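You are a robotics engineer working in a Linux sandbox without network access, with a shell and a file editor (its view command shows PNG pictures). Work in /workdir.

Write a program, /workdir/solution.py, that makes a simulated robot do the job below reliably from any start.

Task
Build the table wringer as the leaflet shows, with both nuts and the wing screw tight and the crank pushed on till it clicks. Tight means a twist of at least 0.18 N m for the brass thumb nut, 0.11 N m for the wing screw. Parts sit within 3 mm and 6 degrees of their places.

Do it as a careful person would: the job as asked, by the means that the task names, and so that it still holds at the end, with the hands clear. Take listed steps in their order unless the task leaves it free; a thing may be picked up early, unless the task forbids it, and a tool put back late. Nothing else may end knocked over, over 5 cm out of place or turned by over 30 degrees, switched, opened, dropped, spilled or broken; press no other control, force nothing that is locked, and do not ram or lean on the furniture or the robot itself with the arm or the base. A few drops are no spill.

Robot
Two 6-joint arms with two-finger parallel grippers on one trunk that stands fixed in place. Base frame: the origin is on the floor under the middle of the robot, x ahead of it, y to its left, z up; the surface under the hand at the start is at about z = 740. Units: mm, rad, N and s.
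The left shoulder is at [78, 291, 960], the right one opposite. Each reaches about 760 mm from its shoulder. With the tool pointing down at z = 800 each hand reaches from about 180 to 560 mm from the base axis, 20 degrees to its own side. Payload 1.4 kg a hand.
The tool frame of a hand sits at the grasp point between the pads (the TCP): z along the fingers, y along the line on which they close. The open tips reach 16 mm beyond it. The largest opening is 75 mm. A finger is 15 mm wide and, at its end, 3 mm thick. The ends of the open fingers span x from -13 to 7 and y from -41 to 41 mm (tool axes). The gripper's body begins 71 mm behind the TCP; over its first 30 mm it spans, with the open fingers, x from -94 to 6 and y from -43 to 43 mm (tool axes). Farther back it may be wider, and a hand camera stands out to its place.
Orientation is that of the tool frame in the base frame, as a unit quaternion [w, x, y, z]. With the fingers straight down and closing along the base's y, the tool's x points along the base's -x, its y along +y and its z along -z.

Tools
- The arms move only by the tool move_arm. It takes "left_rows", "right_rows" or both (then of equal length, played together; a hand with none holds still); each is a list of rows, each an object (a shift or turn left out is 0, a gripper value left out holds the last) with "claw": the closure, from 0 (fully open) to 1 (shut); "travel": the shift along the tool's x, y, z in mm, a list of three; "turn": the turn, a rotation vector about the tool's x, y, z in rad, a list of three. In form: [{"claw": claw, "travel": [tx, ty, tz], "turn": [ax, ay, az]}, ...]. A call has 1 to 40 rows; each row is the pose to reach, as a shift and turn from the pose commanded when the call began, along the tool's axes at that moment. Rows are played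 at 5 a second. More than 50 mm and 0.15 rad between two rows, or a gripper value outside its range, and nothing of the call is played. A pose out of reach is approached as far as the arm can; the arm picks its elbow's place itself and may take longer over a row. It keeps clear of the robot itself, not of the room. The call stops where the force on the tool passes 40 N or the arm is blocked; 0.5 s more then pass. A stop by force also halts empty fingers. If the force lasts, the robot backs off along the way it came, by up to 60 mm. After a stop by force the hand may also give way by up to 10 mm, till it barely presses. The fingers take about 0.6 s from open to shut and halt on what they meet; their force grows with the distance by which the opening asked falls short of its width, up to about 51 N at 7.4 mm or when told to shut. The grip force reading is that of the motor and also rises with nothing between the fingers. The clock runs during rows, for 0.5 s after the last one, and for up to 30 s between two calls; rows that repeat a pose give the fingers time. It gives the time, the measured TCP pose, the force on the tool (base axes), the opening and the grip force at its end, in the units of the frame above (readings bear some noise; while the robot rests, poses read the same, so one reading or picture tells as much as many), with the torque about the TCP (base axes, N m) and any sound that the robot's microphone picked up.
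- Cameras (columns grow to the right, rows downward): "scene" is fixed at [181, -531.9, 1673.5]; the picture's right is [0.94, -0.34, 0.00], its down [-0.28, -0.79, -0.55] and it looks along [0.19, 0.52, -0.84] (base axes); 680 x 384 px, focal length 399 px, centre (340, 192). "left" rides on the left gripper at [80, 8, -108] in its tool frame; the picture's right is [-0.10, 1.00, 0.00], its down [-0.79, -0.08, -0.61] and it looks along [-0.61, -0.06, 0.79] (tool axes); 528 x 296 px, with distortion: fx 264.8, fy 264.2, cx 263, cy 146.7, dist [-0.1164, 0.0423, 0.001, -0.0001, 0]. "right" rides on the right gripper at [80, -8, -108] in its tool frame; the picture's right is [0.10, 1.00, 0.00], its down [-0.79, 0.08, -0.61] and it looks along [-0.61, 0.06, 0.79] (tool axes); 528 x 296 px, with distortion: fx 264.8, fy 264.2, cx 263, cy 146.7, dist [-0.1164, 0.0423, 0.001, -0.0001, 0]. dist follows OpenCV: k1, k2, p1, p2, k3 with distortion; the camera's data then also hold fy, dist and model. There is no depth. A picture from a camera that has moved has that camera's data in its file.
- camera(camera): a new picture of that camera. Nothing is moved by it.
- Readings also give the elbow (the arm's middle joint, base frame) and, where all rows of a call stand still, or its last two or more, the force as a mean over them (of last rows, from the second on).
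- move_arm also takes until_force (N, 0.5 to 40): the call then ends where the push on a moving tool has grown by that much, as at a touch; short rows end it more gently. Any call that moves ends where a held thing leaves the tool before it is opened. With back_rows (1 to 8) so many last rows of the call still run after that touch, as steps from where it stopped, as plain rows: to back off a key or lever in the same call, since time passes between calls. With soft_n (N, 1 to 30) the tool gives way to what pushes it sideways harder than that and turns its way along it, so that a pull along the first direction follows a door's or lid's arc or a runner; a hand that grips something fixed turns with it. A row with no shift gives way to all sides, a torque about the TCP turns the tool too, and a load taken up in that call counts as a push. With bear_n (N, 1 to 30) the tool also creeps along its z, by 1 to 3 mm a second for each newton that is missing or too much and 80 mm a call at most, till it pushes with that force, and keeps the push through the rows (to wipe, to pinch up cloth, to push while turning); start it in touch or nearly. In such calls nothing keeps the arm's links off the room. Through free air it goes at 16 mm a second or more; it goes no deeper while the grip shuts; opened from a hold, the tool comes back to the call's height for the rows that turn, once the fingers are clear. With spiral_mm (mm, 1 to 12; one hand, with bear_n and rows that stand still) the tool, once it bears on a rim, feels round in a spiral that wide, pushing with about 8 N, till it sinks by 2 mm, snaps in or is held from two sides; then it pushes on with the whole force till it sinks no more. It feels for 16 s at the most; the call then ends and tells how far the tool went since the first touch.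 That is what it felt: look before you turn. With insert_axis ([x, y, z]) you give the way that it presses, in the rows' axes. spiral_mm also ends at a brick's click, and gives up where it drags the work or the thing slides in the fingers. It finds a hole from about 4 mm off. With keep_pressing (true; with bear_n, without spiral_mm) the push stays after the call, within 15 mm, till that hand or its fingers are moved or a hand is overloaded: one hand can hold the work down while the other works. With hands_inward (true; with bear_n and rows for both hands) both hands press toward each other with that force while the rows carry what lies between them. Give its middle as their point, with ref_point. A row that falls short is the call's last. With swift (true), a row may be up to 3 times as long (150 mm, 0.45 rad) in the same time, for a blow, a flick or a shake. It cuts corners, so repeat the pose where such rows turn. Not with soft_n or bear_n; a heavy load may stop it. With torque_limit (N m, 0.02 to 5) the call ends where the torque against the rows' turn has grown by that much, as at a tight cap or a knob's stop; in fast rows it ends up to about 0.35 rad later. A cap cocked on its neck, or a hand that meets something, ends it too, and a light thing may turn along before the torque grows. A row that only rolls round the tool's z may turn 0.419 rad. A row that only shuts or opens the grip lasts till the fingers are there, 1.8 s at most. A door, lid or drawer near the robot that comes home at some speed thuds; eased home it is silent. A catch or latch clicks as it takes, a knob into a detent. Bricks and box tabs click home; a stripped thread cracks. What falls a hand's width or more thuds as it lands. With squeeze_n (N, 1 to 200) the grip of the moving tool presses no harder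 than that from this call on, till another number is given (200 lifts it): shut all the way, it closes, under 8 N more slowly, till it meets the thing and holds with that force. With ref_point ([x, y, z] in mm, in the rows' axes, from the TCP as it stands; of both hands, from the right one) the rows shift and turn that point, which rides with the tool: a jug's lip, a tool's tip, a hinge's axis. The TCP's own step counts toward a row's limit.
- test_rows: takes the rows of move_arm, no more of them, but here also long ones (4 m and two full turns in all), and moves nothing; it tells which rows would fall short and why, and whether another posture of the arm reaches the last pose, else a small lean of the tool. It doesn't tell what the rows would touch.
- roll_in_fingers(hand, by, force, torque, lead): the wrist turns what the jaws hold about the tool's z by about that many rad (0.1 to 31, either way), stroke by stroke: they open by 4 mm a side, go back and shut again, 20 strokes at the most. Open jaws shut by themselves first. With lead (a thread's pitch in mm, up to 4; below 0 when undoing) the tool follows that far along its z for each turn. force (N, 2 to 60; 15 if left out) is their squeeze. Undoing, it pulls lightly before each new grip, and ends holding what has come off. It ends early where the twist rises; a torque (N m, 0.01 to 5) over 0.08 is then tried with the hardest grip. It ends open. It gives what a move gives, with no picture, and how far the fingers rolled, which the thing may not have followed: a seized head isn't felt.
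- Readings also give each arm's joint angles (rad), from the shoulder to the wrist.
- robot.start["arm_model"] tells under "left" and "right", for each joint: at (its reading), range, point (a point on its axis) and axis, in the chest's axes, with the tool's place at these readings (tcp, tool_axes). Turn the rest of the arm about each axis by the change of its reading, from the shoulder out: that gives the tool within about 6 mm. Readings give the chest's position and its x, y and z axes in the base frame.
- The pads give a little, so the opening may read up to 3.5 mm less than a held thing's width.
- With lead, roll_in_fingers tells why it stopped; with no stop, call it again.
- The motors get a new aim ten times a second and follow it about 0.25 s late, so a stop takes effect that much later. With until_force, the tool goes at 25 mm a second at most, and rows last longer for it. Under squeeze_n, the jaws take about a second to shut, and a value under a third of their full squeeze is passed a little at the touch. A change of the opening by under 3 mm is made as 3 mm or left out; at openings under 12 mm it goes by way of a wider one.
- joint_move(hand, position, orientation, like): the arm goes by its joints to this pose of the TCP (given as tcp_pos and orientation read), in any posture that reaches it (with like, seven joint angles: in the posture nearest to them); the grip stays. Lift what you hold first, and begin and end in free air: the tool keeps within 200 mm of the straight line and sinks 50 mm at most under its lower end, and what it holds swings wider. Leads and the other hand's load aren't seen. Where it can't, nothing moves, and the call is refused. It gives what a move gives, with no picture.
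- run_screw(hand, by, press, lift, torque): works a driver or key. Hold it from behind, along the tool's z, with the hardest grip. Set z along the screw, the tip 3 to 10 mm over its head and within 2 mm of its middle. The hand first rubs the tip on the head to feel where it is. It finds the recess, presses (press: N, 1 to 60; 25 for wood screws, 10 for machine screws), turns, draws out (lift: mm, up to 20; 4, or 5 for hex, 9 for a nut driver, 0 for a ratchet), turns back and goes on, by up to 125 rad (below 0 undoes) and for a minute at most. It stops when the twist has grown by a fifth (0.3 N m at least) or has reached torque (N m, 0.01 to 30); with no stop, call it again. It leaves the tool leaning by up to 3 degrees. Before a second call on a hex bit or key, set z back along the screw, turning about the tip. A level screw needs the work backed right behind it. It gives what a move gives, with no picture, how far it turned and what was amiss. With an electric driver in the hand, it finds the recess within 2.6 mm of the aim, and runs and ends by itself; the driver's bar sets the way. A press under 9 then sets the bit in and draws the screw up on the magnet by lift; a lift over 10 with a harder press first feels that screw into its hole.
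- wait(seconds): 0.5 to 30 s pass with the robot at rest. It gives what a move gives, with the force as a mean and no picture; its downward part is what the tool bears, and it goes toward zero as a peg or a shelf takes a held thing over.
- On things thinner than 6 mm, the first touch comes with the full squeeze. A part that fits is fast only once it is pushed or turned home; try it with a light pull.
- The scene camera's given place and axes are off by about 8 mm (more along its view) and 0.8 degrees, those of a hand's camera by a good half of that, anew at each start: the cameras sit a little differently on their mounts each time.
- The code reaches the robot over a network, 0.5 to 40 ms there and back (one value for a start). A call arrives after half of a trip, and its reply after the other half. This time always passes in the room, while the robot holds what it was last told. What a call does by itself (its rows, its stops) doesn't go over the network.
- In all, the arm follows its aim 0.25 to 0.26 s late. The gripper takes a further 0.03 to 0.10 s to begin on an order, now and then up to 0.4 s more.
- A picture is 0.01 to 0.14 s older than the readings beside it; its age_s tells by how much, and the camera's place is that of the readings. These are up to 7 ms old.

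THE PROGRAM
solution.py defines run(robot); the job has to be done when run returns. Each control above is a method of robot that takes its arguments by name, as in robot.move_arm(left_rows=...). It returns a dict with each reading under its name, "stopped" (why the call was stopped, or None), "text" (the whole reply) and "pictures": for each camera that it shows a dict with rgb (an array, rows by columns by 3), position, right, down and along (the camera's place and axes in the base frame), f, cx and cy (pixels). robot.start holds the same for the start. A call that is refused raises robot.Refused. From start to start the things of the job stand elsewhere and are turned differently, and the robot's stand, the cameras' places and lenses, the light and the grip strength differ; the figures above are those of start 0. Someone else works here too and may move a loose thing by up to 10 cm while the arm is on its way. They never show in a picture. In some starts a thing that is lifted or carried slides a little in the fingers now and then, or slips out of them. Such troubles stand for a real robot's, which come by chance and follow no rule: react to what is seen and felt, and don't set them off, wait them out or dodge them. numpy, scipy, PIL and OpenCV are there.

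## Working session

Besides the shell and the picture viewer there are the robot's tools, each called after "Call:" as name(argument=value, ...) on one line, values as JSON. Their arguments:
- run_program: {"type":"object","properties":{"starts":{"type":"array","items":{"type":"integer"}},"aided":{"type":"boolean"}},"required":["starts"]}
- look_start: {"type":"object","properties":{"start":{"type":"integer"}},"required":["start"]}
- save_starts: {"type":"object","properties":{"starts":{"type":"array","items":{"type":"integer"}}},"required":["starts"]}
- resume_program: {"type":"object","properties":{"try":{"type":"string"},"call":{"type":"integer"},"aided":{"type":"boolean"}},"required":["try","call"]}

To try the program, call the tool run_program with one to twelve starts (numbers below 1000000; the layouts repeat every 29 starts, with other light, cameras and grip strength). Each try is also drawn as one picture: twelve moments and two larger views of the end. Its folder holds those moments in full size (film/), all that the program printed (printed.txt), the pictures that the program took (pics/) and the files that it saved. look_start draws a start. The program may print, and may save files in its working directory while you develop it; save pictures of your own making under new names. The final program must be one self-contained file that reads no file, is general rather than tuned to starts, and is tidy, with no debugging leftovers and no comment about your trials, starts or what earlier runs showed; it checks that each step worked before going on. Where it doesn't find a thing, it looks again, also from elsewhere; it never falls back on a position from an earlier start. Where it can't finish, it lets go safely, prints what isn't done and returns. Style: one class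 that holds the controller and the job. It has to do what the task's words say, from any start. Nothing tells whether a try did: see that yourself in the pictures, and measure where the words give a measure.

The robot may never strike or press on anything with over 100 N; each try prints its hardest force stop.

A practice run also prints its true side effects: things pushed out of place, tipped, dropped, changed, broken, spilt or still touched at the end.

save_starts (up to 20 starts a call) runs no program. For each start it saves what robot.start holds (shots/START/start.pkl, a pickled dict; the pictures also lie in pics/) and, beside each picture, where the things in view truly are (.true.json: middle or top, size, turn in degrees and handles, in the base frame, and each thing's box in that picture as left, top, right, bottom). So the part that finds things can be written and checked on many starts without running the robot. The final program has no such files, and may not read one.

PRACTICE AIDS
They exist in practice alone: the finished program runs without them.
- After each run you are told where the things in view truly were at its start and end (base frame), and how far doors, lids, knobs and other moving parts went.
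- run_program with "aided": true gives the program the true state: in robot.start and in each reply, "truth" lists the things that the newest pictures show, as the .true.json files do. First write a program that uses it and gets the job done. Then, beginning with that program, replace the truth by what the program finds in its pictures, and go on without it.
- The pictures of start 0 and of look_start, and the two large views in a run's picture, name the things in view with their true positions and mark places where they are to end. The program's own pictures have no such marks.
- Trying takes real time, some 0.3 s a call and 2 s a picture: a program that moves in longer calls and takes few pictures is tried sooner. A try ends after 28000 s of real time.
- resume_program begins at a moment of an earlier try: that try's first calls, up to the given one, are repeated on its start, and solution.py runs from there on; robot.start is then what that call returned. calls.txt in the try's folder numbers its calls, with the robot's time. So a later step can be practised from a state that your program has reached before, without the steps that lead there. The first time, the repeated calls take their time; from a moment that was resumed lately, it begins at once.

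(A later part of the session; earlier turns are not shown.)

```bash
cd /workdir && cat src/a_head.py src/b_geometry.py src/c_arm.py src/d_shapes.py src/e_parts.py
```

```text
"""Builds the table wringer with two soft arms and their hand cameras.

Every part has a solid model. Models are fitted to the edges in the pictures, and one Kalman
filter keeps both the places of the things and the errors of the arms. Grips and paths are
chosen by checking reach and clearance against the same models. Units are mm, rad, N and s.
"""
import re
from contextlib import suppress
from functools import lru_cache
from itertools import product
from types import SimpleNamespace as Record

import cv2
import numpy as np
from scipy.ndimage import map_coordinates
from scipy.sparse.csgraph import dijkstra
from scipy.spatial.transform import Rotation

DEG = np.pi / 180
TABLE = 740.0
HANDS = ("left", "right")
SIDE = {"left": 1, "right": -1}
OTHER = {"left": "right", "right": "left"}
OPEN = 75.0


class Setback(Exception):
    """A step went wrong, and may be tried again."""


# ---------------------------------------------------------------------------------------------
# Poses are 4 x 4 matrices; all of these functions also take stacks of them.

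def shift(x, y=None, z=None):
    p = np.asarray(x, float) if y is None else np.stack(np.broadcast_arrays(x, y, z), -1)
    T = np.tile(np.eye(4), p.shape[:-1] + (1, 1))
    T[..., :3, 3] = p
    return T


def spin(axis, angle):
    i, j = {"x": (1, 2), "y": (2, 0), "z": (0, 1)}[axis]
    T = np.tile(np.eye(4), np.shape(angle) + (1, 1))
    T[..., i, i] = T[..., j, j] = np.cos(angle)
    T[..., j, i] = np.sin(angle)
    T[..., i, j] = -np.sin(angle)
    return T


def twist(v):
    """The pose with the shift v[:3] and the rotation vector v[3:]."""
    v = np.array(v, float)
    T = shift(v[..., :3])
    turn = Rotation.from_rotvec(v[..., 3:].reshape(-1, 3))
    T[..., :3, :3] = turn.as_matrix().reshape(v.shape[:-1] + (3, 3))
    return T


def untwist(T):
    turn = Rotation.from_matrix(T[..., :3, :3].reshape(-1, 3, 3)).as_rotvec()
    return np.concatenate([T[..., :3, 3], turn.reshape(T.shape[:-2] + (3,))], -1)


def inv(T):
    back = np.swapaxes(T[..., :3, :3], -1, -2)
    out = shift(-(back @ T[..., :3, 3:])[..., 0])
    out[..., :3, :3] = back
    return out


def apply(T, points):
    points = np.asarray(points, float)
    if points.ndim == 1:
        return T[..., :3, :3] @ points + T[..., :3, 3]
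    return points @ np.swapaxes(T[..., :3, :3], -1, -2) + T[..., None, :3, 3]


def norm(v):
    return np.linalg.norm(v, axis=-1)


def unit(v):
    return np.asarray(v, float) / np.maximum(norm(v), 1e-9)[..., None]


def wrap(angle, period=2 * np.pi):
    return (angle + period / 2) % period - period / 2


def yaw_of(T):
    return np.arctan2(T[..., 1, 0] - T[..., 0, 1], T[..., 0, 0] + T[..., 1, 1])


def flat(x, y, yaw, z=TABLE):
    return shift(x, y, z) @ spin("z", yaw)


def about(point, turn):
    """The motion that turns by `turn` about a point."""
    return shift(point) @ turn @ shift(-np.asarray(point, float))


def between(A, B, steps):
    """Poses on the straight way from A to B, without A."""
    return A @ twist(np.outer(np.arange(1, steps + 1) / steps, untwist(inv(A) @ B)))


def apply_planes(planes, points):
    """How far points lie outside a convex outline in x and y, given by its planes."""
    return (points[..., :2] @ planes[:, :2].T + planes[:, 2]).max(-1)


def outside(points, zone):
    """How far points lie outside a rectangle (x from, x to, half its width in y)."""
    x, y = points[..., 0], points[..., 1]
    dx, dy = np.maximum(zone[0] - x, x - zone[1]), abs(y) - zone[2]
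    return np.where((dx > 0) & (dy > 0), np.hypot(dx, dy), np.maximum(dx, dy))


def grid(*axes):
    """All combinations of the given values, one array for each axis."""
    return [a.ravel() for a in np.meshgrid(*axes, indexing="ij")]


# ---------------------------------------------------------------------------------------------
# The arm. Its six angles are: turret, shoulder, elbow, wrist pitch, wrist yaw and roll.

DOWN = np.diag([-1.0, 1.0, -1.0, 1.0])
WRIST_TO_TCP = np.array([-44.0, 0.0, -166.3])
JOINT_LIMITS = np.array([1.7, 2.059, 2.9, 1.536, 1.536, 2.059])
UPPER_ARM, FOREARM, FOREARM_BEND = 264.0, np.hypot(245, 60), np.arctan2(60, 245)
LINK_MASSES = ((1.3, (0, 0, 140)), (1.0, (130, 0, 50)), (0.45, (10, 0, -55)),
               (0.4, (0, 0, -20)), (0.7, (-10, 0, -90)))

# The errors of an arm that the filter estimates, and how large they may be at first.
OFFSET, LOCAL, FLEX, STAND, TOOL = (slice(0, 6), slice(6, 12), slice(12, 16), slice(16, 21),
                                    slice(21, 26))
ARM_SPREAD = np.r_[np.array([1.2, 1.2, 1.2, 2.2, 2.2, 2.2]) * DEG, [0.1 * DEG] * 6,
                   np.array([0.1, 0.1, 0.3, 0.5]) * DEG, [7, 7, 5, 0.7 * DEG, 0.7 * DEG],
                   [1, 1, 1, 0.2 * DEG, 0.2 * DEG]]
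ARM_USUAL = np.r_[np.zeros(12), np.array([0.05, 0.05, 0.3, 1.0]) * DEG, np.zeros(10)]


def shoulder(hand):
    return np.array([60.0, 300.0 * SIDE[hand], 960.0])


def links(hand, q):
    """The poses of the five links beyond the turret."""
    q = np.moveaxis(q, -1, 0)
    upper = shift(shoulder(hand)) @ spin("z", q[0]) @ shift(20, 0, 0) @ spin("y", q[1])
    fore = upper @ shift(0, 0, UPPER_ARM) @ spin("y", q[2] - np.pi / 2)
    pitch = fore @ shift(245, 0, 60) @ spin("y", q[3] - np.pi / 2)
    yaw = pitch @ shift(0, 0, -74) @ spin("x", q[4])
    return [upper, fore, pitch, yaw, yaw @ spin("z", q[5])]


def forward(hand, q):
    return links(hand, q)[-1] @ shift(WRIST_TO_TCP) @ DOWN


def inverse(hand, T):
    """The angles for a tool pose, and how far they stay from their limits (below 0: too far)."""
    M = (T @ DOWN)[..., :3, :3]
    wrist = T[..., :3, 3] - M @ WRIST_TO_TCP - shoulder(hand)
    turret = np.arctan2(wrist[..., 1], wrist[..., 0])
    N = spin("z", -turret)[..., :3, :3] @ M
    yaw = -np.arcsin(np.clip(N[..., 1, 2], -1, 1))
    lean = np.arctan2(N[..., 0, 2], N[..., 2, 2])
    roll = np.arctan2(N[..., 1, 0], N[..., 1, 1])
    out = norm(wrist[..., :2]) - 20 + 74 * np.sin(lean)
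    up = wrist[..., 2] + 74 * np.cos(lean)
    span = np.hypot(out, up)
    bend = np.arccos(np.clip((span ** 2 - UPPER_ARM ** 2 - FOREARM ** 2)
                             / (2 * UPPER_ARM * FOREARM), -1, 1))
    lift = np.arctan2(out, up) - np.arctan2(FOREARM * np.sin(bend),
                                            UPPER_ARM + FOREARM * np.cos(bend))
    elbow = bend + FOREARM_BEND
    pitch = lean + np.pi - lift - elbow
    q = np.stack([turret, lift, elbow, pitch, yaw, roll], -1)
    return q, np.min([(JOINT_LIMITS - abs(q)).min(-1), lift + 1.2, (UPPER_ARM + FOREARM - span) / 150], 0)


def joint_span(a, b):
    """Roughly how far the hand goes between two postures."""
    return norm((a - b) * (330, 330, 300, 200, 170, 120))


def true_tool(hand, q, errors):
    """Where the tool truly is when the joints read q."""
    frames = links(hand, q)
    torques = []
    for joint, axis in enumerate((1, 1, 1, 0)):
        lever = sum(mass * (apply(T, centre) - frames[joint][..., :3, 3])
                    for T, (mass, centre) in zip(frames[joint:], LINK_MASSES[joint:]))
        torques.append((np.cross(lever, [0, 0, -9.81e-3]) * frames[joint][..., :3, axis]).sum(-1))
    bent = q + errors[..., OFFSET] + errors[..., LOCAL]
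    bent[..., 1:5] += errors[..., FLEX] * np.stack(torques, -1)
    none = np.zeros(errors.shape[:-1] + (1,))
    stand = about(shoulder(hand), twist(np.concatenate([errors[..., STAND], none], -1)))
    return stand @ forward(hand, bent) @ twist(np.concatenate([errors[..., TOOL], none], -1))


def pointing(hand, x, y, z, yaw, tilt):
    """A tool pose; y and the yaw (degrees) count toward the hand's own side."""
    return flat(x, y * SIDE[hand], yaw * SIDE[hand] * DEG, z) @ spin("y", -tilt * DEG) @ DOWN


PARKED = {hand: pointing(hand, 220, 520, 1020, 40, 10) for hand in HANDS}

# Cuts through a finger: place along the tool's z, reach along its -x, thickness.
FINGER = np.array([(16, -4.5, 2.8), (1, -17, 5.3), (-12, -29, 7.5), (-30, -48, 14.5),
                   (-50, -90, 23), (-65, -94, 29)])
FINGER_BACK = 6.5
CAMERA_MOUNT = {"left": (79.8, 7.9, -108.2, -0.4969, -0.5472, 1.602),
                "right": (79.8, -7.8, -107.0, -0.5339, -0.4835, 1.4159)}


def finger_cuts(width, side):
    """The four corners of each cut through one finger."""
    return np.array([[(x, side * (width / 2 + y), z) for x in (reach, FINGER_BACK) for y in (0, t)]
                     for z, reach, t in FINGER])


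@lru_cache(None)
def hand_balls(hand, width):
    """The hand as balls (x, y, z, radius) in the tool's axes."""
    balls = []
    for z in (14.6, 10, 5, 0, -5, -11, -17, -24, -31, -39, -48, -56):
        reach, thick = (np.interp(-z, -FINGER[:, 0], FINGER[:, k]) for k in (1, 2))
        r = min(thick / 2, 9)
        for x in np.linspace(reach + r, FINGER_BACK - r, int((FINGER_BACK - reach) / (r + 2)) + 1):
            for y in {r, thick - r}:
                balls += [(x, side * (width / 2 + y), z, r) for side in (1, -1)]
    balls += [(x, y, z, 9) for x in np.linspace(-85, -2, 7) for y in np.linspace(-40, 40, 7)
              for z in (-66, -78)]
    balls += [(-44, 0, z, 33) for z in (-105, -130, -155, -180)]
    eye = 8 * SIDE[hand]
    balls += [(x, eye * x / 80, -117, 9) for x in (0, 15, 30, 45, 60, 72)]
    balls.append((87, eye, -117, 21))
    return np.array(balls)


# Balls round the forearm and the wrist: link, centre and radius.
ARM_BALLS = [(1, (x, 0, 60), 38) for x in (40, 90, 140, 195, 245)] + [
    (2, (0, 0, -35), 36), (2, (0, 0, -74), 36), (2, (35, 0, -74), 33), (2, (62, 0, -74), 33)]


# ---------------------------------------------------------------------------------------------
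# Solid models, made of convex pieces that are drawn out along an axis.

AXES = {"z": np.eye(3), "x": np.array([[0, 0, 1.0], [1, 0, 0], [0, 1, 0]]),
        "y": np.array([[1.0, 0, 0], [0, 0, 1], [0, 1, 0]])}


def prism(outline, axis, low, high, stuff):
    """A convex outline, given in the two other axes, drawn out from low to high."""
    A, (low, high) = AXES[axis], sorted((low, high))
    a, b = (np.c_[outline, np.full(len(outline), end)] @ A.T for end in (low, high))
    N = unit(np.cross(np.roll(a, -1, 0) - a, A[:, 2]))
    N *= np.sign(((a - a.mean(0)) * N).sum(1))[:, None]
    planes = np.r_[np.c_[N, (N * a).sum(1)], [np.r_[A[:, 2], high], np.r_[-A[:, 2], -low]]]
    lines = np.r_[np.stack([a, np.roll(a, -1, 0)], 1), np.stack([b, np.roll(b, -1, 0)], 1),
                  np.stack([a, b], 1)]
    return Record(planes=planes, lines=lines, round=None, stuff=stuff, corners=np.r_[a, b])


def box(x0, x1, y0, y1, z0, z1, stuff):
    return prism([(x0, y0), (x1, y0), (x1, y1), (x0, y1)], "z", z0, z1, stuff)


def rod(centre, axis, low, high, radius, stuff, end_radius=None):
    """A cylinder, or a cone if its radius at the high end differs."""
    A, r0, r1 = AXES[axis], radius, end_radius or radius
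    a, b = A @ (*centre, low), A @ (*centre, high)
    t = np.arange(24) * 15 * DEG
    out = np.c_[np.cos(t), np.sin(t), 0 * t] @ A.T
    N = unit(out + A[:, 2] * (r0 - r1) / (high - low))
    planes = np.r_[np.c_[N, (N * (a + out * r0 * 0.996)).sum(1)],
                   [np.r_[A[:, 2], high], np.r_[-A[:, 2], -low]]]
    return Record(planes=planes, lines=[], round=(a, b, r0, r1, A), stuff=stuff,
                  corners=np.r_[a + out * r0, b + out * r1])


def hole(centre, z, radius):
    return rod(centre, "z", z - 0.01, z + 0.02, radius, "hole")


def along(a, b, step):
    """Evenly spaced points of a line, and its direction at each."""
    count = int(norm(b - a) / step + 0.43)
    return (a + np.outer((np.arange(count) + 0.5) / max(count, 1), b - a),
            np.tile(unit(b - a), (count, 1)))


def solid(pieces, step=3.0, rocking=0.0):
    """A model with edge points `step` apart; where it lies, it may rock about its own z."""
    edges = [along(a, b, step) for piece in pieces for a, b in piece.lines]
    for a, b, r0, r1, A in (piece.round for piece in pieces if piece.round):
        for centre, r in ((a, r0), (b, r1)):
            count = max(12, int(2 * np.pi * r / step))
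            t = (np.arange(count) + 0.3) * 2 * np.pi / count
            edges.append((centre + r * np.c_[np.cos(t), np.sin(t), 0 * t] @ A.T,
                          np.c_[-np.sin(t), np.cos(t), 0 * t] @ A.T))
    middles = np.array([(p.corners.max(0) + p.corners.min(0)) / 2 for p in pieces])
    corners = np.concatenate([p.corners for p in pieces])
    low, high = corners.min(0), corners.max(0)
    return Record(pieces=pieces, step=step, corners=corners, low=low, high=high,
                  middle=(low + high) / 2, radius=norm(high - low) / 2, field=None,
                  slack=np.diag([0] * 5 + [rocking ** 2]),
                  points=np.concatenate([e[0] for e in edges]),
                  directions=np.concatenate([e[1] for e in edges]),
                  stuffs=np.array([p.stuff for p in pieces] + [""]), middles=middles,
                  radii=np.array([norm(p.corners - m).max() for p, m in zip(pieces, middles)]))


def edge_points(model, eye):
    """Points and directions of all edges, with the outlines of round pieces as seen from eye."""
    edges = [(model.points, model.directions)]
    for a, b, r0, r1, A in (piece.round for piece in model.pieces if piece.round):
        e = (eye - a) @ A
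        cosine = (r0 + (r1 - r0) * e[2] / norm(b - a)) / max(np.hypot(e[0], e[1]), 1e-6)
        for side in (1, -1) if abs(cosine) < 1 else ():
            t = np.arctan2(e[1], e[0]) + side * np.arccos(cosine)
            out = A @ (np.cos(t), np.sin(t), 0)
            edges.append(along(a + out * r0, b + out * r1, model.step))
    return np.concatenate([e[0] for e in edges]), np.concatenate([e[1] for e in edges])


def cast(model, eye, rays):
    """For each ray the depth of its first hit (in ray lengths), the stuff and the normal there."""
    depth, first = np.full(len(rays), np.inf), np.full(len(rays), -1)
    normals = np.zeros((len(rays), 3))
    to = model.middles - eye
    near = (to * to).sum(1) - (unit(rays) @ to.T) ** 2 < model.radii ** 2
    for k in np.flatnonzero(near.any(0)):
        i, planes = np.flatnonzero(near[:, k]), model.pieces[k].planes
        slope = rays[i] @ planes[:, :3].T
        slope[abs(slope) < 1e-9] = 1e-9
        t = (planes[:, 3] - planes[:, :3] @ eye) / slope
        enter = np.where(slope < 0, t, -np.inf)
        t0 = enter.max(1)
        hit = (t0 < np.where(slope > 0, t, np.inf).min(1)) & (t0 > 0) & (t0 < depth[i])
        depth[i[hit]], first[i[hit]] = t0[hit], k
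        normals[i[hit]] = planes[enter[hit].argmax(1), :3]
    return depth, model.stuffs[first], normals


FAR = 64.0


def distance(model, points):
    """How far points (in the model's axes) are from it, up to FAR; below 0 inside."""
    cell = 2.5 if model.radius < 200 else 8.0
    origin = model.low - FAR
    if model.field is None:
        size = np.ceil((model.high + FAR - origin) / cell).astype(int) + 1
        model.field = np.full(size, FAR, "f4")
        for piece in model.pieces:
            first = ((piece.corners.min(0) - FAR - origin) / cell).astype(int)
            last = ((piece.corners.max(0) + FAR - origin) / cell).astype(int) + 1
            window = tuple(slice(a, b) for a, b in zip(first, last))
            cells = [(o + cell * i).astype("f4") for o, i in zip(origin, np.ogrid[window])]
            gaps = [sum(n * c for n, c in zip(plane, cells) if abs(n) > 1e-9) - plane[3]
                    for plane in piece.planes]
            side, end = gaps[0], np.maximum(gaps[-1], gaps[-2])
            for gap in gaps[1:-2]:
                side = np.maximum(side, gap)
            gap = np.where((side > 0) & (end > 0), np.hypot(side, end), np.maximum(side, end))
            model.field[window] = np.minimum(model.field[window], gap)
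    return map_coordinates(model.field, ((points - origin) / cell).T, order=1, cval=FAR)


# ---------------------------------------------------------------------------------------------
# The wringer. Its x runs along the rollers to the crank, its front is at -y. The origin of each
# part is in the middle of its underside; that of a roller, crank or screw is on its axis.

SIGNS = (1, -1)
STUDS = ((100.0, -16.5), (-100.0, 16.5))
PIN_X, PIN_Y = 60.0, 57.6


def frame_shape():
    pieces = [box(-124.6, 115, -69.3, 69.3, 3, 13.6, "green"),
              prism([(-24, 13.6), (24, 13.6), (14, 99.6), (-14, 99.6)], "x", -123, -119.4, "red")]
    for stud in STUDS:
        pieces += [rod(stud, "z", 175.5, 215.8, 3.7, "steel"),
                   rod(stud, "z", 215.8, 219.5, 3.7, "steel", 2.2)]
    for s in SIGNS:
        pieces.append(prism([(-49.3, 13.6), (49.3, 13.6), (26.6, 58), (-26.6, 58)], "x",
                            s * 92.5, s * 107.5, "green"))
        for t in SIGNS:
            pin, tip = (s * PIN_X, t * PIN_Y), 93.3 if t > 0 else 112.3
            post = [(6.9, 58), (26.6, 58), (26.6, 175.5), (10.8, 175.5), (6.9, 169.8)]
            pieces += [prism([(t * y, z) for y, z in post], "x", s * 92.5, s * 107.5, "green"),
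                       rod(pin, "z", 13.6, 87.9, 5.6, "green"), rod(pin, "z", 87.9, tip, 4, "steel"),
                       rod(pin, "z", tip, tip + 5.4, 4, "steel", 2.8)]
    return solid(pieces, 4)


def slider_shape(x, y, core, prongs, stuff):
    """A bearing or pressure block: a core between two flanges, each with two prongs."""
    pieces = [box(-8.95, 8.95, -5.55, 5.55, *core, stuff)]
    for s in SIGNS:
        pieces.append(box(s * 8.95, s * x, -y, y, *core, stuff))
        pieces += [box(s * 8.95, s * x, t * 7.25, t * y, *prongs, stuff) for t in SIGNS]
    return solid(pieces, 1.5)


def pan_shape():
    floor = [(s * x, t * y) for s, t, order in ((1, 1, 1), (-1, 1, -1), (-1, -1, 1), (1, -1, -1))
             for x, y in ((88.8, 45), (84, 49.9))[::order]]
    pieces = [prism(floor, "z", 0, 2, "white")]
    for s in SIGNS:
        for low, high, stuff in ((0, 19.9, "wall"), (19.9, 20, "rim")):
            pieces += [box(-84, 84, s * 47.2, s * 49.9, low, high, stuff),
                       box(s * 86.1, s * 88.8, -45, 45, low, high, stuff)]
    return solid(pieces, 4)


def roller_shape(long_end, stuff):
    return solid([rod((0, 0), "x", -85.4, 85.4, 22, stuff), rod((0, 0), "x", -115.6, -85.4, 6, "steel"),
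                  rod((0, 0), "x", 85.4, long_end, 6, "steel")])


def spring_shape():
    bow = ((0, 20.6), (20, 19.2), (45, 13.6), (80, 8.3), (117.8, 8.3))
    pieces = [box(s * 115.3, s * 117.8, -6, 6, 0, 5.8, "blue") for s in SIGNS]
    pieces += [prism([(s * a, b), (s * c, d), (s * c, d - 2.5), (s * a, b - 2.5)], "y", -6, 6, "blue")
               for s in SIGNS for (a, b), (c, d) in zip(bow, bow[1:])]
    return solid(pieces)


def screw_shape():
    wing = [box(-23.9, 23.9, -2.3, 2.3, 44.13, 59.57, "black"),
            box(-23.9, 23.9, -5.57, 5.57, 47.4, 56.3, "black")]
    wing += [rod((s * 2.3, z), "x", -22.9, 22.9, 3.3, "black") for s in SIGNS for z in (47.4, 56.3)]
    return solid(wing + [rod((0, 0), "z", 40.3, 57.5, 7.8, "black"), rod((0, 0), "z", 2, 40.3, 3.85, "steel"),
                         rod((0, 0), "z", 0, 2, 2.3, "steel", 3.85)], 1.5, rocking=5 * DEG)


def crank_shape():
    return solid([rod((0, 0), "x", 0, 21.4, 11.7, "red"), rod((0, 0), "x", -0.02, 0.01, 6.9, "hole"),
                  box(12.1, 18.7, 9, 65.4, -7.4, 7.4, "red"),
                  rod((60, 0), "x", 18.7, 25.7, 5, "beech", 12), rod((60, 0), "x", 25.7, 66, 12, "beech"),
                  rod((60, 0), "x", 66, 69, 12, "beech", 10.5)], 2)


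SHAPES = {
    "frame": frame_shape(),
    "pan": pan_shape(),
    "bearing": slider_shape(12.6, 14, (0, 15.8), (15.8, 21.3), "brass"),
    "wooden roller": roller_shape(137, "beech"),
    "top roller": roller_shape(115.6, "white"),
    "block": slider_shape(12.4, 13.6, (7.3, 25.9), (0, 7.3), "black"),
    "spring": spring_shape(),
    "beam": solid([box(-114, 114, -27, 27, 0, 16, "red"), rod((0, 0), "z", 16, 20.1, 10.4, "brass"),
                   hole((0, 0), 20.1, 4.45)] + [hole(stud, 16, 4.45) for stud in STUDS]),
    "collar": solid([rod((0, 0), "z", 0, 12, 9.5, "steel"), hole((0, 0), 12, 4.3)], 1.5),
    "nut": solid([rod((0, 0), "z", 5.2, 17, 13.35, "brass"), hole((0, 0), 17, 4.15)], 1.5),
    "screw": screw_shape(),
    "board": solid([box(-80, 80, -25, 25, 0, 12, "wood")]
                   + [hole((s * PIN_X, 0), 12, 4.7) for s in SIGNS]),
    "guide": solid([rod((0, 0), "z", 0, 22, 10.1, "yellow"), hole((0, 0), 22, 4.4)], 1.5),
    "crank": crank_shape(),
    "holder": solid([box(-21.7, 21.7, -21.7, 21.7, 0, 37.5, "wood"), hole((0, 0), 37.5, 4.85)], 2),
    "cradle": solid([box(-82, 82, -72, 72, 0, 8, "wood")]
                    + [box(-75, 75, s * y - 3, s * y + 3, 8, 15, "wood")
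                       for s in SIGNS for y in (21, 61)], 4),
    "leaflet": solid([prism([(0, 5), (150, 265), (152, 264), (2, 4)], "y", -211, 211, "paper")], 8),
}
# The front of the robot's own beam, which may hide things from a hand's camera.
SHELF = solid([box(100, 157, y, y + 80, 800, 843, "black") for y in range(-400, 400, 80)], 40)
# How a thing lies on the table, where it does not stand on its origin; on what else it may lie.
LYING = {"wooden roller": shift(0, 0, 22), "top roller": shift(0, 0, 22), "crank": shift(0, 0, 11.9),
         "screw": shift(0, 40, 7.8) @ spin("x", 90 * DEG)}
FLIPPED_CRANK = LYING["crank"] @ spin("x", np.pi)
SUPPORTS = {"wooden roller": ("cradle", 8), "top roller": ("cradle", 8), "board": ("holder", 37.5)}
# Into how many like sectors a turn about the vertical divides; 0 for round things.
FOLDS = {"frame": 1, "wooden roller": 1, "screw": 1, "crank": 1, "leaflet": 1, "holder": 4,
         "collar": 0, "nut": 0, "guide": 0}


@lru_cache(None)
def skin(kind, step=9):
    """Points spread evenly over a thing."""
    model = SHAPES[kind]
    step = min(model.radius / 3, step)
    points = np.stack(grid(*(np.linspace(a, b, int((b - a) / step) + 2)
                             for a, b in zip(model.low, model.high))), 1)
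    return points[abs(distance(model, points) + step / 6) < step / 2]
```

```bash
cd /workdir && cat src/f_picture.py src/fz_grips.py
```

```text
# ---------------------------------------------------------------------------------------------
# Pictures, and fitting models to their edges. T is always the model's pose in the camera's axes.

def picture(raw):
    u, _, v = np.linalg.svd(np.c_[raw["right"], raw["down"], raw["along"]])
    given = shift(raw["position"])
    given[:3, :3] = u @ v
    rgb = np.asarray(raw["rgb"], "f4")
    return Record(rgb=rgb, given=given, size=np.array(rgb.shape[1::-1]),
                  focal=np.array([raw["f"], raw.get("fy", raw["f"])]),
                  centre=np.array([raw["cx"], raw["cy"]]), lens=raw.get("dist", np.zeros(5)),
                  hidden=np.zeros(rgb.shape[:2], bool), odds=None)


def project(pic, points):
    flat_xy = points[..., :2] / np.maximum(points[..., 2:], 1e-3)
    x, y, k = flat_xy[..., 0], flat_xy[..., 1], pic.lens
    r = np.minimum(x * x + y * y, 4)
    gain = 1 + k[0] * r + k[1] * r * r
    bent = np.stack([x * gain + 2 * k[2] * x * y + k[3] * (r + 2 * x * x),
                     y * gain + 2 * k[3] * x * y + k[2] * (r + 2 * y * y)], -1)
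    return bent * pic.focal + pic.centre


def ray(pic, pixels):
    pixels = np.asarray(pixels, float)
    rays = np.concatenate([(pixels - pic.centre) / pic.focal, np.ones_like(pixels[..., :1])], -1)
    for _ in range(6):
        rays[..., :2] = np.clip(rays[..., :2] + (pixels - project(pic, rays)) / pic.focal, -3, 3)
    return rays


def sample(image, pixels):
    at = np.asarray(pixels, "f4").reshape(len(pixels), -1, 2)
    out = cv2.remap(image, at[..., 0], at[..., 1], cv2.INTER_LINEAR,
                    borderMode=cv2.BORDER_REPLICATE)
    return out.reshape(pixels.shape[:-1] + image.shape[2:])


def in_view(pic, points):
    """Which points (in the camera's axes) fall on the picture, clear of the hand."""
    pixels = project(pic, points)
    seen = (points[..., 2] > 20) & ((pixels > 3) & (pixels < pic.size - 4)).all(-1)
    column, row = pixels[seen].round().astype(int).T
    seen[seen] = ~pic.hidden[row, column]
    return seen


def hand_mask(pic, mount, width):
    """The pixels that the hand itself covers."""
    mask = np.zeros(pic.rgb.shape[:2], "u1")
    hulls = [np.array(list(product((-94, 7), (-58, 58), (-63, -90))))]
    for side in (1, -1):
        cuts = finger_cuts(width, side)
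        hulls += [np.r_[a, b] for a, b in zip(cuts, cuts[1:])]
    for hull in hulls:
        pixels = project(pic, apply(inv(mount), np.r_[hull, *((hull + h) / 2 for h in hull)]))
        cv2.fillConvexPoly(mask, cv2.convexHull(pixels.round().astype("i4")), 1)
    return cv2.dilate(mask, cv2.getStructuringElement(cv2.MORPH_ELLIPSE, (7, 7))) > 0


def visible_edges(pic, model, T, others=()):
    """The edge points that should show, and the normals of the edges in the picture."""
    eye = inv(T)[:3, 3]
    X, D = edge_points(model, eye)
    keep = in_view(pic, apply(T, X))
    X, D = X[keep], D[keep]
    sight, depth = X - eye, apply(T, X)[:, 2]
    length, across = norm(sight), np.cross(D, sight)
    aside = unit(across) * (0.45 * depth / pic.focal[0])[:, None]
    rays = np.r_[sight + aside, sight - aside, sight]
    hit, stuff, normal = cast(model, eye, rays)
    own = np.isfinite(hit)
    for other, T2 in others:
        A = inv(T2) @ T
        hit2, stuff2, _ = cast(other, apply(A, eye), rays @ A[:3, :3].T)
        nearer = hit2 < hit
        hit[nearer], own[nearer] = hit2[nearer], False
        stuff = np.where(nearer, stuff2, stuff)
    behind = (np.minimum(hit, 50).reshape(3, -1) - 1) * length
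    own, stuff, normal = own.reshape(3, -1), stuff.reshape(3, -1), normal.reshape(3, -1, 3)
    slack = 1.5 + depth / 200
    keep = ((behind[2] > -0.6) & (norm(across) > 0.25 * length) & (behind[:2].min(0) > -2 * slack)
            & (own[:2] & (behind[:2] < 3 * slack)).any(0)
            & ((stuff[0] != stuff[1]) | ((normal[0] * normal[1]).sum(1) < 0.85)
               | (abs(behind[0] - behind[1]) > 6 * slack)))
    X, D = X[keep], D[keep]
    pixels = project(pic, apply(T, X))
    tangent = project(pic, apply(T, X + 0.1 * D)) - pixels
    normals = unit(tangent[:, ::-1] * (1, -1))
    normals *= np.sign(((project(pic, apply(T, X + aside[keep])) - pixels) * normals).sum(1))[:, None]
    light = (stuff[:2, keep] == "rim") * 1 - (stuff[:2, keep] == "hole")
    sharp = (stuff[0] != stuff[1])[keep] & ((stuff[:2, keep] != "wall").all(0) | light.any(0))
    plain = 1 + 2 * sharp - 0.7 * (stuff[:2, keep] == "black").all(0)
    return Record(points=X, pixels=pixels, normals=normals, plain=plain, rise=light[0] - light[1],
                  weights=np.minimum(norm(tangent) * model.step * 10 / 3, 1))


def colour_steps(pic, edges, reach):
    """Offsets along the normals, and sizes, of the three strongest steps in colour."""
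    s = np.arange(-reach - 2, reach + 2.01, 0.5)
    line = edges.pixels[:, None] + edges.normals[:, None] * s[:, None]
    tangent = edges.normals[:, None, ::-1] * (1, -1)
    colours = sum(sample(pic.rgb, line + tangent * k) for k in (-1, 0, 1)) / 3
    change = colours[:, 3:] - colours[:, :-3]
    step = norm(change) * (change.sum(-1) * edges.rise[:, None] >= 0)
    step[:, 1:-1] = (step[:, 2:] + 2 * step[:, 1:-1] + step[:, :-2]) / 4
    before, here, after = step[:, :-2], step[:, 1:-1], step[:, 2:]
    size = np.where((here > before) & (here >= after) & (here > 7), here, 0)
    offset = s[4:-1] - 0.75 + 0.25 * (after - before) / np.maximum(2 * here - before - after, 1e-6)
    best = np.argsort(-size, 1)[:, :3]
    return np.take_along_axis(offset, best, 1), np.take_along_axis(size, best, 1)


def edge_jacobian(pic, T, edges):
    """How the edge points move along their normals with a twist in the model's axes."""
    Y = apply(T, edges.points)
    moved = project(pic, Y + 0.05 * T[:3, :3].T[:, None]) - project(pic, Y)
    slope = (moved * edges.normals).sum(-1).T / 0.05
    return np.c_[slope, np.cross(edges.points, slope)]


def fit_edges(pic, model, expected, spread, others=(), start=None, reaches=(4, 2.5)):
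    """Fits a model that is expected at a pose, with a covariance in its own axes.

    Gives the pose, the share of the edges that were found, and the picture's information."""
    T, prior = expected if start is None else start, np.linalg.inv(spread)
    for reach in reaches:
        edges = visible_edges(pic, model, T, others)
        if len(edges.points) < 8:
            return Record(T=T, share=0.0, count=0, info=np.zeros((6, 6)), edges=edges)
        offsets, sizes = colour_steps(pic, edges, reach)
        merit = np.minimum(sizes / 30, 1) * np.sqrt(sizes / np.maximum(sizes[:, :1], 1e-6))
        for width in np.geomspace(0.8 * reach, max(0.25 * reach, 0.6), 5):
            moved = ((project(pic, apply(T, edges.points)) - edges.pixels) * edges.normals).sum(1)
            misses = offsets - moved[:, None]
            weights = merit / (1 + (misses / width) ** 2) ** 2
            best = np.arange(len(moved)), weights.argmax(1)
            miss, weight = misses[best], weights[best] * edges.weights * 0.5 / width ** 2
            J = edge_jacobian(pic, T, edges)
            info = J.T @ (J * weight[:, None])
            pull = J.T @ (weight * miss) - prior @ untwist(inv(expected) @ T)
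            T = T @ twist(np.linalg.solve(info + prior, pull))
    edges.found, edges.miss, edges.weight = (abs(miss) < 1.0) & (weight > 0), miss, weight
    share = np.average(edges.found, weights=edges.weights * edges.plain)
    return Record(T=T, share=share, count=edges.weights.sum(), info=info, edges=edges)


def seek(pic, model, T, motions, spread, others=()):
    """The best fit of a model that may have made any of some motions, in its own axes."""
    edges = visible_edges(pic, model, T, others)
    if len(edges.points) < 8:
        return fit_edges(pic, model, T, spread, others)
    points = apply(T @ motions, edges.points)
    pixels, aside, fits = project(pic, points), 1.5 * edges.normals, []
    step = norm(sample(pic.rgb, pixels + aside) - sample(pic.rgb, pixels - aside))
    score = (np.minimum(step, 40) * in_view(pic, points)) @ edges.weights
    for _ in range(3):
        best = score.argmax()
        fits.append(fit_edges(pic, model, T @ motions[best], spread, others))
        score[norm(pixels - pixels[best]).mean(1) < 4] = 0
    return max(fits, key=lambda fit: fit.share * min(fit.count / edges.weights.sum() + 0.3, 1))


# The edges of a finger that its own camera sees: both ends (x, y beyond the pad, z), the number
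# of points, and on which side the finger lies.
FINGER_EDGES = (((6.55, 2.7, 15.7), (6.56, 7.5, -11.5), 8, 1),
                ((6.56, 7.5, -11.5), (6.76, 23.1, -49.3), 14, 1),
                ((6.3, 0.1, 15.7), (-4.4, 0.1, 15.6), 4, -1),
                ((-4.4, 0.1, 15.6), (-17.0, 0.1, 1.7), 8, -1),
                ((-17.0, 0.1, 1.7), (-40.4, 1.7, -24.3), 10, -1))


def finger_edges(pic, mounts, width):
    """The pixels of the fingers' outlines for a stack of mounts, and the outward normals."""
    points, steps = [], []
    for side, (a, b, count, sense) in product((1, -1), FINGER_EDGES):
        a, b = (np.multiply(end, (1, side, 1)) + (0, side * width / 2, 0) for end in (a, b))
        points.append(a + np.outer((np.arange(count) + 0.5) / count, b - a))
        steps.append(np.tile(0.1 * unit(b - a) * side * sense, (count, 1)))
    points, steps = np.concatenate(points), np.concatenate(steps)
    pixels = project(pic, apply(inv(mounts), points))
    tangent = project(pic, apply(inv(mounts[0]), points + steps)) - pixels[0]
    return pixels, unit(tangent[:, ::-1] * (1, -1))


def fit_mount(hand, shots):
    """The camera's pose in the tool's axes, from (picture, opening) pairs that show the fingers."""
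    usual = twist(CAMERA_MOUNT[hand])
    greys = [pic.rgb.mean(2) for pic, _ in shots]

    def mounts(v):
        return shift(v[..., :3]) @ usual @ twist(v * (0, 0, 0, 1, 1, 1))

    x, widths = np.zeros(6), [width for _, width in shots]
    for cell, count in ((2.0, 7), (0.7, 3)):
        trial = x + np.stack(grid(*[np.arange(-count, count + 1) * cell] * 3, 0, 0, 0), 1)
        score = 0
        for (pic, _), grey, width in zip(shots, greys, widths):
            pixels, normals = finger_edges(pic, mounts(trial), width)
            step = sample(grey, pixels + 1.5 * cell * normals) - sample(
                grey, pixels - 1.5 * cell * normals)
            score = score + np.clip(step, -40, 40).sum(1)
        x = trial[score.argmax()]
    prior = np.diag([0.05] * 3 + [(0.3 * DEG) ** -2] * 3)
    nudge = np.array([0.01] * 3 + [1e-4] * 3)
    for reach in (4, 4, 3, 3, 2, 2, 2):
        info, pull, found = prior.copy(), -prior @ x, []
        s = np.arange(-reach - 1.5, reach + 1.51, 0.25)
        for (pic, _), grey, width in zip(shots, greys, widths):
            pixels, normals = finger_edges(pic, mounts(x + np.r_[[0 * x], np.diag(nudge)]), width)
            profile = sample(grey, pixels[0][:, None] + normals[:, None] * s[:, None])
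            rise, at = profile[:, 6:] - profile[:, :-6], s[3:-3]
            peak = rise.max(1)
            top = np.maximum(rise - peak[:, None] / 2, 0) * (abs(at - at[rise.argmax(1), None]) < 1.6)
            miss = (top * at).sum(1) / np.maximum(top.sum(1), 1e-6)
            weight = 2 * np.clip((peak - 10) / 20, 0, 1) / (1 + (4 * miss / reach) ** 2)
            J = ((pixels[1:] - pixels[0]) * normals).sum(-1).T / nudge
            info, pull = info + J.T @ (J * weight[:, None]), pull + J.T @ (weight * miss)
            found.append(np.mean(weight > 0.5))
        x = x + np.linalg.solve(info, pull)
    return mounts(x), np.mean(found)


# Colours against the table's: log of red over green, log of blue over green, log of brightness.
COLOURS = {
    "green": ((-0.38, -0.16, -1.4), (-0.54, -0.12, -0.75), (-0.3, -0.04, -0.4)),
    "red": ((0.8, -0.06, -1.2), (0.8, 0.02, -0.5), (0.4, 0.06, -0.05)),
    "blue": ((-0.2, 0.25, -1.1), (-0.18, 0.3, -0.45), (-0.1, 0.22, 0.05)),
    "black": ((0, 0.02, -2.1), (-0.02, 0.03, -1.5), (-0.05, 0.11, -1.0)),
    "brass": ((0.24, -0.6, -1.3), (0.24, -0.7, -0.85), (0.18, -0.52, -0.5), (0.13, -0.33, 0)),
    "yellow": ((0.14, -0.85, -0.87), (0.11, -0.69, -0.34), (0.08, -0.45, -0.05)),
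    "wood": ((0.19, -0.32, -0.85), (0.17, -0.25, -0.33), (0.12, -0.16, 0)),
    "beech": ((0.35, -0.37, -1.05), (0.3, -0.3, -0.45), (0.22, -0.16, -0.1)),
    "steel": ((-0.02, 0.02, -0.85), (-0.03, 0.06, -0.35), (-0.02, 0.11, 0.1)),
    "hole": ((0.1, -0.05, -2.2), (0.2, -0.35, -1.5), (0, 0, -1.3)),
    "white": ((0, 0.07, 0.42), (0.01, 0.03, 0.25), (0, 0.1, 0.14)),
    "paper": ((0, 0.08, 0.35), (0, 0.06, 0.1)),
}


def colour_odds(pic, ground):
    """For each stuff, a map of how much likelier it is than the table.

    `ground` marks the pixels that should mostly show the table."""
    logs = np.log(cv2.GaussianBlur(pic.rgb, (0, 0), 0.7) + 8)
    tone = np.stack([logs[..., 0] - logs[..., 1], logs[..., 2] - logs[..., 1], logs.mean(2)], -1)
    rows, columns = np.mgrid[:pic.size[1], :pic.size[0]]
    u, v = (columns - pic.centre[0]) / 264, (rows - pic.centre[1]) / 264
    terms = np.stack([1 + 0 * u, u, v, u * u + v * v], -1).astype("f4")
    pick = (ground if ground.sum() > 2000 else ~pic.hidden) & (rows % 3 == 0) & (columns % 3 == 0)
    tones, rows = tone[pick], terms[pick]
    slack = np.array([0.025, 0.03, 0.15])
    seeds = tones[::max(len(tones) // 80, 1)]
    alike = norm((tones - seeds[:, None]) / slack) < 1.2
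    table = np.r_[[seeds[alike.sum(1).argmax()]], np.zeros((3, 3))]
    for _ in range(4):
        good = norm((tones - rows @ table) / slack) < 1.5
        A = rows[good]
        table = np.linalg.solve(A.T @ A + np.diag([1e-6, 10, 10, 10]), A.T @ tones[good])
    tone -= terms @ table.astype("f4")

    def likeness(mean, spread):
        return np.exp(-0.5 * (((tone - np.float32(mean)) / np.float32(spread)) ** 2).sum(-1))

    likes = {stuff: np.max([likeness(c, (0.05 + 0.2 * abs(c[0]), 0.06 + 0.18 * abs(c[1]),
                                         0.3 if c[2] < 0.05 else 0.17)) for c in colours], 0)
             for stuff, colours in COLOURS.items()}
    bare = np.maximum(3 * likeness((0, 0, 0), (0.035, 0.04, 0.1)),
                      0.7 * likeness((0, -0.03, -0.3), (0.04, 0.05, 0.2)))
    rest = np.log(bare + 0.02 + 0.12 * np.max(list(likes.values()), 0))
    return {stuff: np.clip(np.log(like + 0.02) - rest, -2, 2) for stuff, like in likes.items()}


def paint(pic, model, T, border=0):
    """A small image of the model's piece numbers (-1 for none), and its place in the picture."""
    order = np.argsort(-norm(apply(T, model.middles)))
    hulls = {}
    for k in order:
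        corners = model.pieces[k].corners
        if model.radii[k] > 120:
            corners = np.concatenate([corners + (c - corners) * f for c in corners
                                      for f in (0, 0.25, 0.5)])
        points = apply(T, corners)
        points = points[points[:, 2] > 15]
        if len(points) > 2:
            hulls[k] = np.clip(project(pic, points), -150, pic.size + 150)
    if not hulls:
        return np.full((1, 1), -1, "i2"), np.array([-99, -99])
    pixels = np.concatenate(list(hulls.values()))
    origin = np.floor(pixels.min(0)).astype(int) - border
    image = np.full(np.ceil(pixels.max(0) - origin).astype(int)[::-1] + border + 1, -1, "i2")
    for k, hull in hulls.items():
        hull = hull - origin
        hull -= 0.35 * unit(hull - hull.mean(0))
        cv2.fillConvexPoly(image, cv2.convexHull((8 * hull).round().astype("i4")), int(k), shift=3)
    return image, origin


def cut_out(image, origin, shape):
    """A window of an image, with zeros where it lies outside."""
    place = np.float32([[1, 0, -origin[0]], [0, 1, -origin[1]]])
    return cv2.warpAffine(image, place, (int(shape[1]), int(shape[0])), flags=cv2.INTER_NEAREST)


def match_colours(pic, free, model, T, window):
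    """Slides a model over the picture's free pixels, by up to `window`, to where its colours are.

    Gives the pose there, the summed and the mean odds, and the share of it that is in sight."""
    image, origin = paint(pic, model, T, 4)
    stuffs, body = model.stuffs[image], (image >= 0).astype("f4")
    corner, shape = origin - window, np.add(image.shape, 2 * window)
    free = cut_out(free, corner, shape)
    rim = cv2.dilate(body, np.ones((9, 9))) - cv2.dilate(body, np.ones((3, 3)))
    gain = np.zeros((2 * window + 1,) * 2, "f4")
    for stuff in set(model.stuffs) & set(COLOURS):
        odds = cut_out(pic.odds[stuff], corner, shape) * free
        gain += cv2.matchTemplate(odds, (stuffs == stuff).astype("f4"), cv2.TM_CCORR)
        if stuff == model.stuffs[0] and stuff != "steel":
            gain -= cv2.matchTemplate(np.maximum(odds, 0), rim, cv2.TM_CCORR)
    row, column = np.unravel_index(gain.argmax(), gain.shape)
    area = (free[row:row + image.shape[0], column:column + image.shape[1]] * body).sum()
    middle = origin + np.array(image.shape[::-1]) / 2
    a, b = unit(ray(pic, [middle, middle + (column - window, row - window)]))
    return Record(T=twist(np.r_[0, 0, 0, np.cross(a, b)]) @ T, gain=gain.max(), area=area,
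                  colour=gain.max() / max(area, 20), sight=area / max(body.sum(), 1))


# ---------------------------------------------------------------------------------------------
# How each part may be gripped, and where it belongs.

def grips(points, yaws, tilts, width, depths=(9,), leans=(0,), best=10):
    """Tool poses in a part's axes that pinch it at a depth beyond the TCP; angles in degrees."""
    k, yaw, tilt, lean, depth = grid(range(len(points)), yaws, tilts, leans, depths)
    at = np.array(points, float)[k]
    poses = (shift(at) @ spin("z", yaw * DEG) @ spin("x", lean * DEG) @ spin("y", -tilt * DEG)
             @ DOWN @ shift(0, 0, -depth))
    return Record(poses=poses, width=width, tilts=tilt, leans=lean, costs=(
        ((tilt - best) / 45) ** 2 + (at[:, 0] / 50) ** 2 + abs(lean) / 30 + (depth - depths[0]) / 4))


def joined(*sets):
    return Record(width=sets[0].width, **{key: np.concatenate([vars(one)[key] for one in sets])
                                          for key in ("poses", "tilts", "leans", "costs")})


def clear_of_crank(choice, opening, back=0):
    """Those of some tool poses at which the fingers, drawn back along x, are clear of the crank."""
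    balls = hand_balls("left", opening)
    centres = apply(shift(back, 0, 0) @ choice.poses, balls[:, :3])
    gaps = distance(SHAPES["crank"], centres.reshape(-1, 3)).reshape(len(centres), -1) - balls[:, 3]
    return Record(**{key: value[gaps.min(1) > 2] if np.ndim(value) else value
                     for key, value in vars(choice).items()})


def two_sided(choice):
    """Grips from above, and their mirror images from below."""
    mirrored = np.diag([1, 1, -1, 1]) @ choice.poses @ np.diag([1, -1, 1, 1])
    return joined(choice, Record(**{**vars(choice), "poses": mirrored}))


def pushes():
    """Tool poses in the crank's axes that put the edge of the shut fingertips on the end of its hub."""
    side, slope, roll = grid(np.arange(-120, 121, 20), np.arange(15, 76, 10), np.arange(0, 360, 30))
    turns = spin("x", side * DEG) @ spin("z", -slope * DEG) @ spin("y", -90 * DEG) @ spin("z", roll * DEG)
    tips = (1, 0, 16) - np.clip(4 * turns[:, 0, :3], -1, 1) * (5.5, 2.8, 0)
    return clear_of_crank(Record(poses=shift(21.4, 0, 0) @ turns @ shift(-tips), costs=slope / 60), 0, 4)


PUSHES = pushes()
TILTS = (-30, -20, -10, 0, 10, 20, 30, 38, 45)
ROLLER_GRIPS = grips([(x, 0, 0) for x in (-40, -20, 0, 20, 40)], (0, 180), TILTS[1:], 44, (4, 9, 12))
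GRIPS = {
    "pan": grips([(x, 48.6, 13) for x in (-43, -20, 0, 20, 43)], (0, 180), TILTS[1:], 2.7),
    "bearing": grips([(0, 0, 15)], (90,), TILTS, 25.2, best=0),
    "wooden roller": ROLLER_GRIPS,
    "top roller": ROLLER_GRIPS,
    "block": grips([(0, 0, 21)], (90,), TILTS, 24.8),
    "spring": grips([(0, 0, 19)], (0,), TILTS, 12, (6,)),
    "beam": grips([(x, 0, 12) for x in (-20, 0, 20)], (0,), TILTS, 54, (7,)),
    "collar": grips([(0, 0, 10.5)], (0,), TILTS[1:], 19, (9.5,)),
    "nut": grips([(0, 0, 13)], (0,), TILTS[1:], 26.7, (7,)),
    "screw": grips([(0, 0, 51.5)], (90,), (-90, -70, -50, -42, 0, 42, 50, 70, 90), 49, (12,), best=0),
    "board": joined(
        grips([(x, 0, 10.5) for x in (-40, -20, 0, 20, 40)], (0,), TILTS[1:], 50, (9.5,)),
        *(grips([(x, 0, 6) for x in (-15, 0, 15)], (0,), (0, 15, 30, 45), 50, (depth,), (-lean, lean))
          for lean, depth in ((25, 2), (32, -1)))),
    "guide": grips([(0, 0, 15)], (0,), TILTS, 20.2, (7,)),
    "crank": two_sided(clear_of_crank(grips([(15.4, y, 0) for y in range(21, 42, 4)], (90, -90),
                                            (-45, -38) + TILTS + (50,), 7.5, (9, 12)), 16)),
}


def tugs(points, opening, depths=(7, 10, 13)):
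    return grips(points, range(0, 360, 15), (-30, -20, -10, 0, 15, 30, 40, 45, 49, 52, 55),
                 opening, depths)


def ring(radius, z):
    return [(0, 0, z), (radius, 0, z), (-radius, 0, z), (0, radius, z), (0, -radius, z)]


# Rough holds on things as they lie, for those that are out of the reach of all proper grips. The
# flat ones are not pinched, but drawn along under the fingertips.
TUGS = {
    "pan": tugs([(x, y, 13) for s in SIGNS for x, y in ((87.5 * s, 0), (0, 48.6 * s))], 30),
    "bearing": tugs(ring(5, 13), 52), "block": tugs(ring(5, 20), 52), "nut": tugs(ring(4, 13), 45),
    "collar": tugs(ring(3, 10), 38), "guide": tugs(ring(3, 16), 40),
    "spring": tugs([(x, 0, 12) for x in (-45, 0, 45)], 34, (10, 13)),
    "screw": tugs([(0, 10, 7.8), (0, -8, 7.8)], 74, (11, 13)),
    "crank": tugs([(10, 0, 12), (15, 30, 12), (45, 60, 12)], 48),
    "beam": tugs([(x, y, 23) for x in (-70, -30, 30, 70) for y in (-15, 0, 15)], 24, (16,)),
    "board": tugs([(x, y, 19) for x in (-40, -20, 0, 20, 40) for y in (-14, 0, 14)], 24, (16,)),
}
# With the fingers' closing aslant, the hand can lie flatter and reach a little farther still.
STRETCHES = {kind: grips(ring(8, z), range(0, 360, 15), (45, 50, 55, 60, 65), TUGS[kind].width, (10, 13),
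                         (0, 15, -15, 30, -30))
             for kind, z in (("bearing", 15), ("block", 20), ("nut", 14), ("guide", 17))}
FLAT_THINGS = ("beam", "board")
# What a grip costs that is only a last resort.
POOR = 10

# The motions that leave a part as it was.
HALF_TURNS, ANY_TURN = spin("z", np.array([0, np.pi])), spin("z", np.arange(24) * 15 * DEG)
ROLLS = spin("x", np.array([0, -9, 9, -17, 17, -24, 24, -31, 31]) * DEG)
ALIKE = {"wooden roller": ROLLS, "top roller": ROLLS, "crank": np.eye(4)[None],
         "collar": ANY_TURN, "nut": ANY_TURN, "guide": ANY_TURN}


def seat(kind, x, y, z, touches, free, drops=(0,), rest=0, bias=0, axis=(0, 0, 1)):
    """A part's place in the frame. It may catch at the heights `touches`, is clear of all at the
    height `free`, and may be let go `drops` above its place and `bias` along x from it; a thread
    holds it up by `rest`."""
    level = np.dot((x, y, z), axis)
    return Record(kind=kind, pose=shift(x, y, z) @ spin("x", -90 * DEG * axis[0]), drops=drops,
                  touches=np.subtract(touches, level), free=free - level, rest=rest,
                  bias=np.array([bias, 0, 0]), axis=np.array(axis, float))


STEPS = [
    [seat("pan", 0, 0, 14, (176, 118, 88, 37), 234, (0, 8, 16, 25))],
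    [seat("bearing", 100 * s, 0, 58, (176,), 228, (20, 30, 40, 50, 60, 70), bias=s) for s in SIGNS],
    [seat("wooden roller", 0, 0, 80, (182, 101), 234, (0, 8))],
    [seat("top roller", 0, 0, 124, (182,), 234)],
    [seat("block", 100 * s, 0, 123.5, (176, 168), 228, (12, 18, 26), bias=s) for s in SIGNS],
    [seat("spring", 0, 0, 145, (176,), 224)],
    [seat("beam", 0, 0, 176, (219,), 234)],
    [seat("collar", *stud, 192, (219,), 234) for stud in STUDS],
    [seat("nut", *stud, 204, (219,), 234, rest=8) for stud in STUDS],
    [seat("screw", 0, 0, 167, (196.1,), 211, rest=9)],
    [seat("board", 0, PIN_Y, 88, (99,), 114), seat("board", 0, -PIN_Y, 88, (118,), 133)],
    [seat("guide", PIN_X * s, -PIN_Y, 100, (118,), 133) for s in SIGNS],
    [seat("crank", 118.5, 0, 80, (138,), 160, axis=(1, 0, 0))],
]
# Shifts along the camera's line of sight, for further tries at a part that catches.
ASIDES = (0, 0, 2.5, -2.5)
# How the parts may be turned in their seats; the crank hangs askew till it is pushed home.
WOBBLES = {"screw": spin("z", np.arange(-45, 45, 5) * DEG),
           "crank": twist(np.outer(np.arange(-8, 9, 4).repeat(3), (0, 0, 0, DEG, 0, 0))
                          + np.outer((0, 5, 9) * 5, (0, 0, 0, 0, 0, DEG)))}
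# How far off their seats the parts may lie that nothing centres.
LOOSE = {"pan": 2.4, "spring": 3.0}
# Where a threaded part is pinched to be turned, the least width that it has there, the angle after
# which it looks the same to the fingers, and the twist (N m) to which it is brought.
PITCH = 1.25
THREADS = {"nut": Record(height=13, depth=7, opening=42, least=21, sector=5 * DEG, twist=0.3),
           "screw": Record(height=51.5, depth=7, opening=64, least=10, sector=90 * DEG, twist=0.25)}

# The frame is too heavy to be carried or dragged, but one end of it can be lifted and swung round.
# From these stations (x, yaw and a range of y) the arms reach all of its seats.
STATIONS = np.array([flat(x, y, yaw * DEG) for x, yaws, first, last in (
    (350, (35, 215), -140, 10), (350, (46, 226), -140, 120), (350, (55, 235), -180, 220),
    (364, (28,), -130, 240), (378, (34, 214), -130, 10), (378, (45, 225), -180, 240),
    (378, (55, 64, 235, 244), -180, 70), (406, (35, 215), 30, 240), (406, (46, 226), -180, 10),
    (406, (57, 237), -180, 70), (436, (50, 230), -200, -150), (436, (35, 215), 130, 240))
    for yaw in yaws for y in range(first, last + 1, 25)])
CHEEKS = np.array([(100.0, 0, 0), (-100.0, 0, 0)])
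CHEEK_GRIPS = (grips([(100, 17 * s, 160) for s in SIGNS], (90, -90), (0, 20, 35), 15),
               grips([(100, 0, 160)], (0, 180), (0, 20, 35), 53.2))
HEAVE = 30
FOOTPRINT, WORK_ZONE = (-124.6, 115, 69.3), (-155, 205, 100)
LANDMARKS = skin("frame", 14)[::4]
FIXTURES = ("leaflet", "cradle", "holder")


def apart(poses, others):
    """For two stacks of the frame's poses, how far its two cheeks have to go from one to the other."""
    a, b = ((apply(T, CHEEKS) @ (1, 1j, 0)).astype("c8") for T in (poses, others))
    return abs(a[:, None, 0] - b[:, 0]) + abs(a[:, None, 1] - b[:, 1])


def swinging(end, angle, shares):
    """The frame's motion while one end swings; it turns on the leading corner of the other."""
    x, y = np.where(end > 0, FOOTPRINT[0], FOOTPRINT[1]), 55 * end * np.sign(angle)
    return about(np.stack([x, y, 0 * x], -1), spin("z", angle * shares))


def thing_at(kind, pose):
    return Record(kind=kind, model=SHAPES[kind], pose=pose, hand=None, seat=None, sits=False,
                  lost=False, unsure=False, snags=0)


# The things to be found, the larger ones first, and the first views of each hand.
GROUPS = [{"beam": 1, "pan": 1, "wooden roller": 1, "spring": 1}, {"top roller": 1},
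          {"board": 2, "crank": 1},
          {"holder": 1, "screw": 1, "block": 2, "bearing": 2, "nut": 2, "guide": 2, "collar": 2}]
VIEWS = [(240, 480, 1020, 20, 3), (330, 480, 1060, 15, 15), (330, 400, 1025, 85, 0),
         (330, 200, 1025, 60, 0), (330, 120, 1060, -15, 15), (240, 130, 1020, -20, 3),
         (330, 330, 1025, -80, 0), (300, 520, 1020, -60, 0)]


CELLS = np.stack(grid(np.arange(170, 730, 20), np.arange(-720, 721, 20), TABLE + 8), 1)
```

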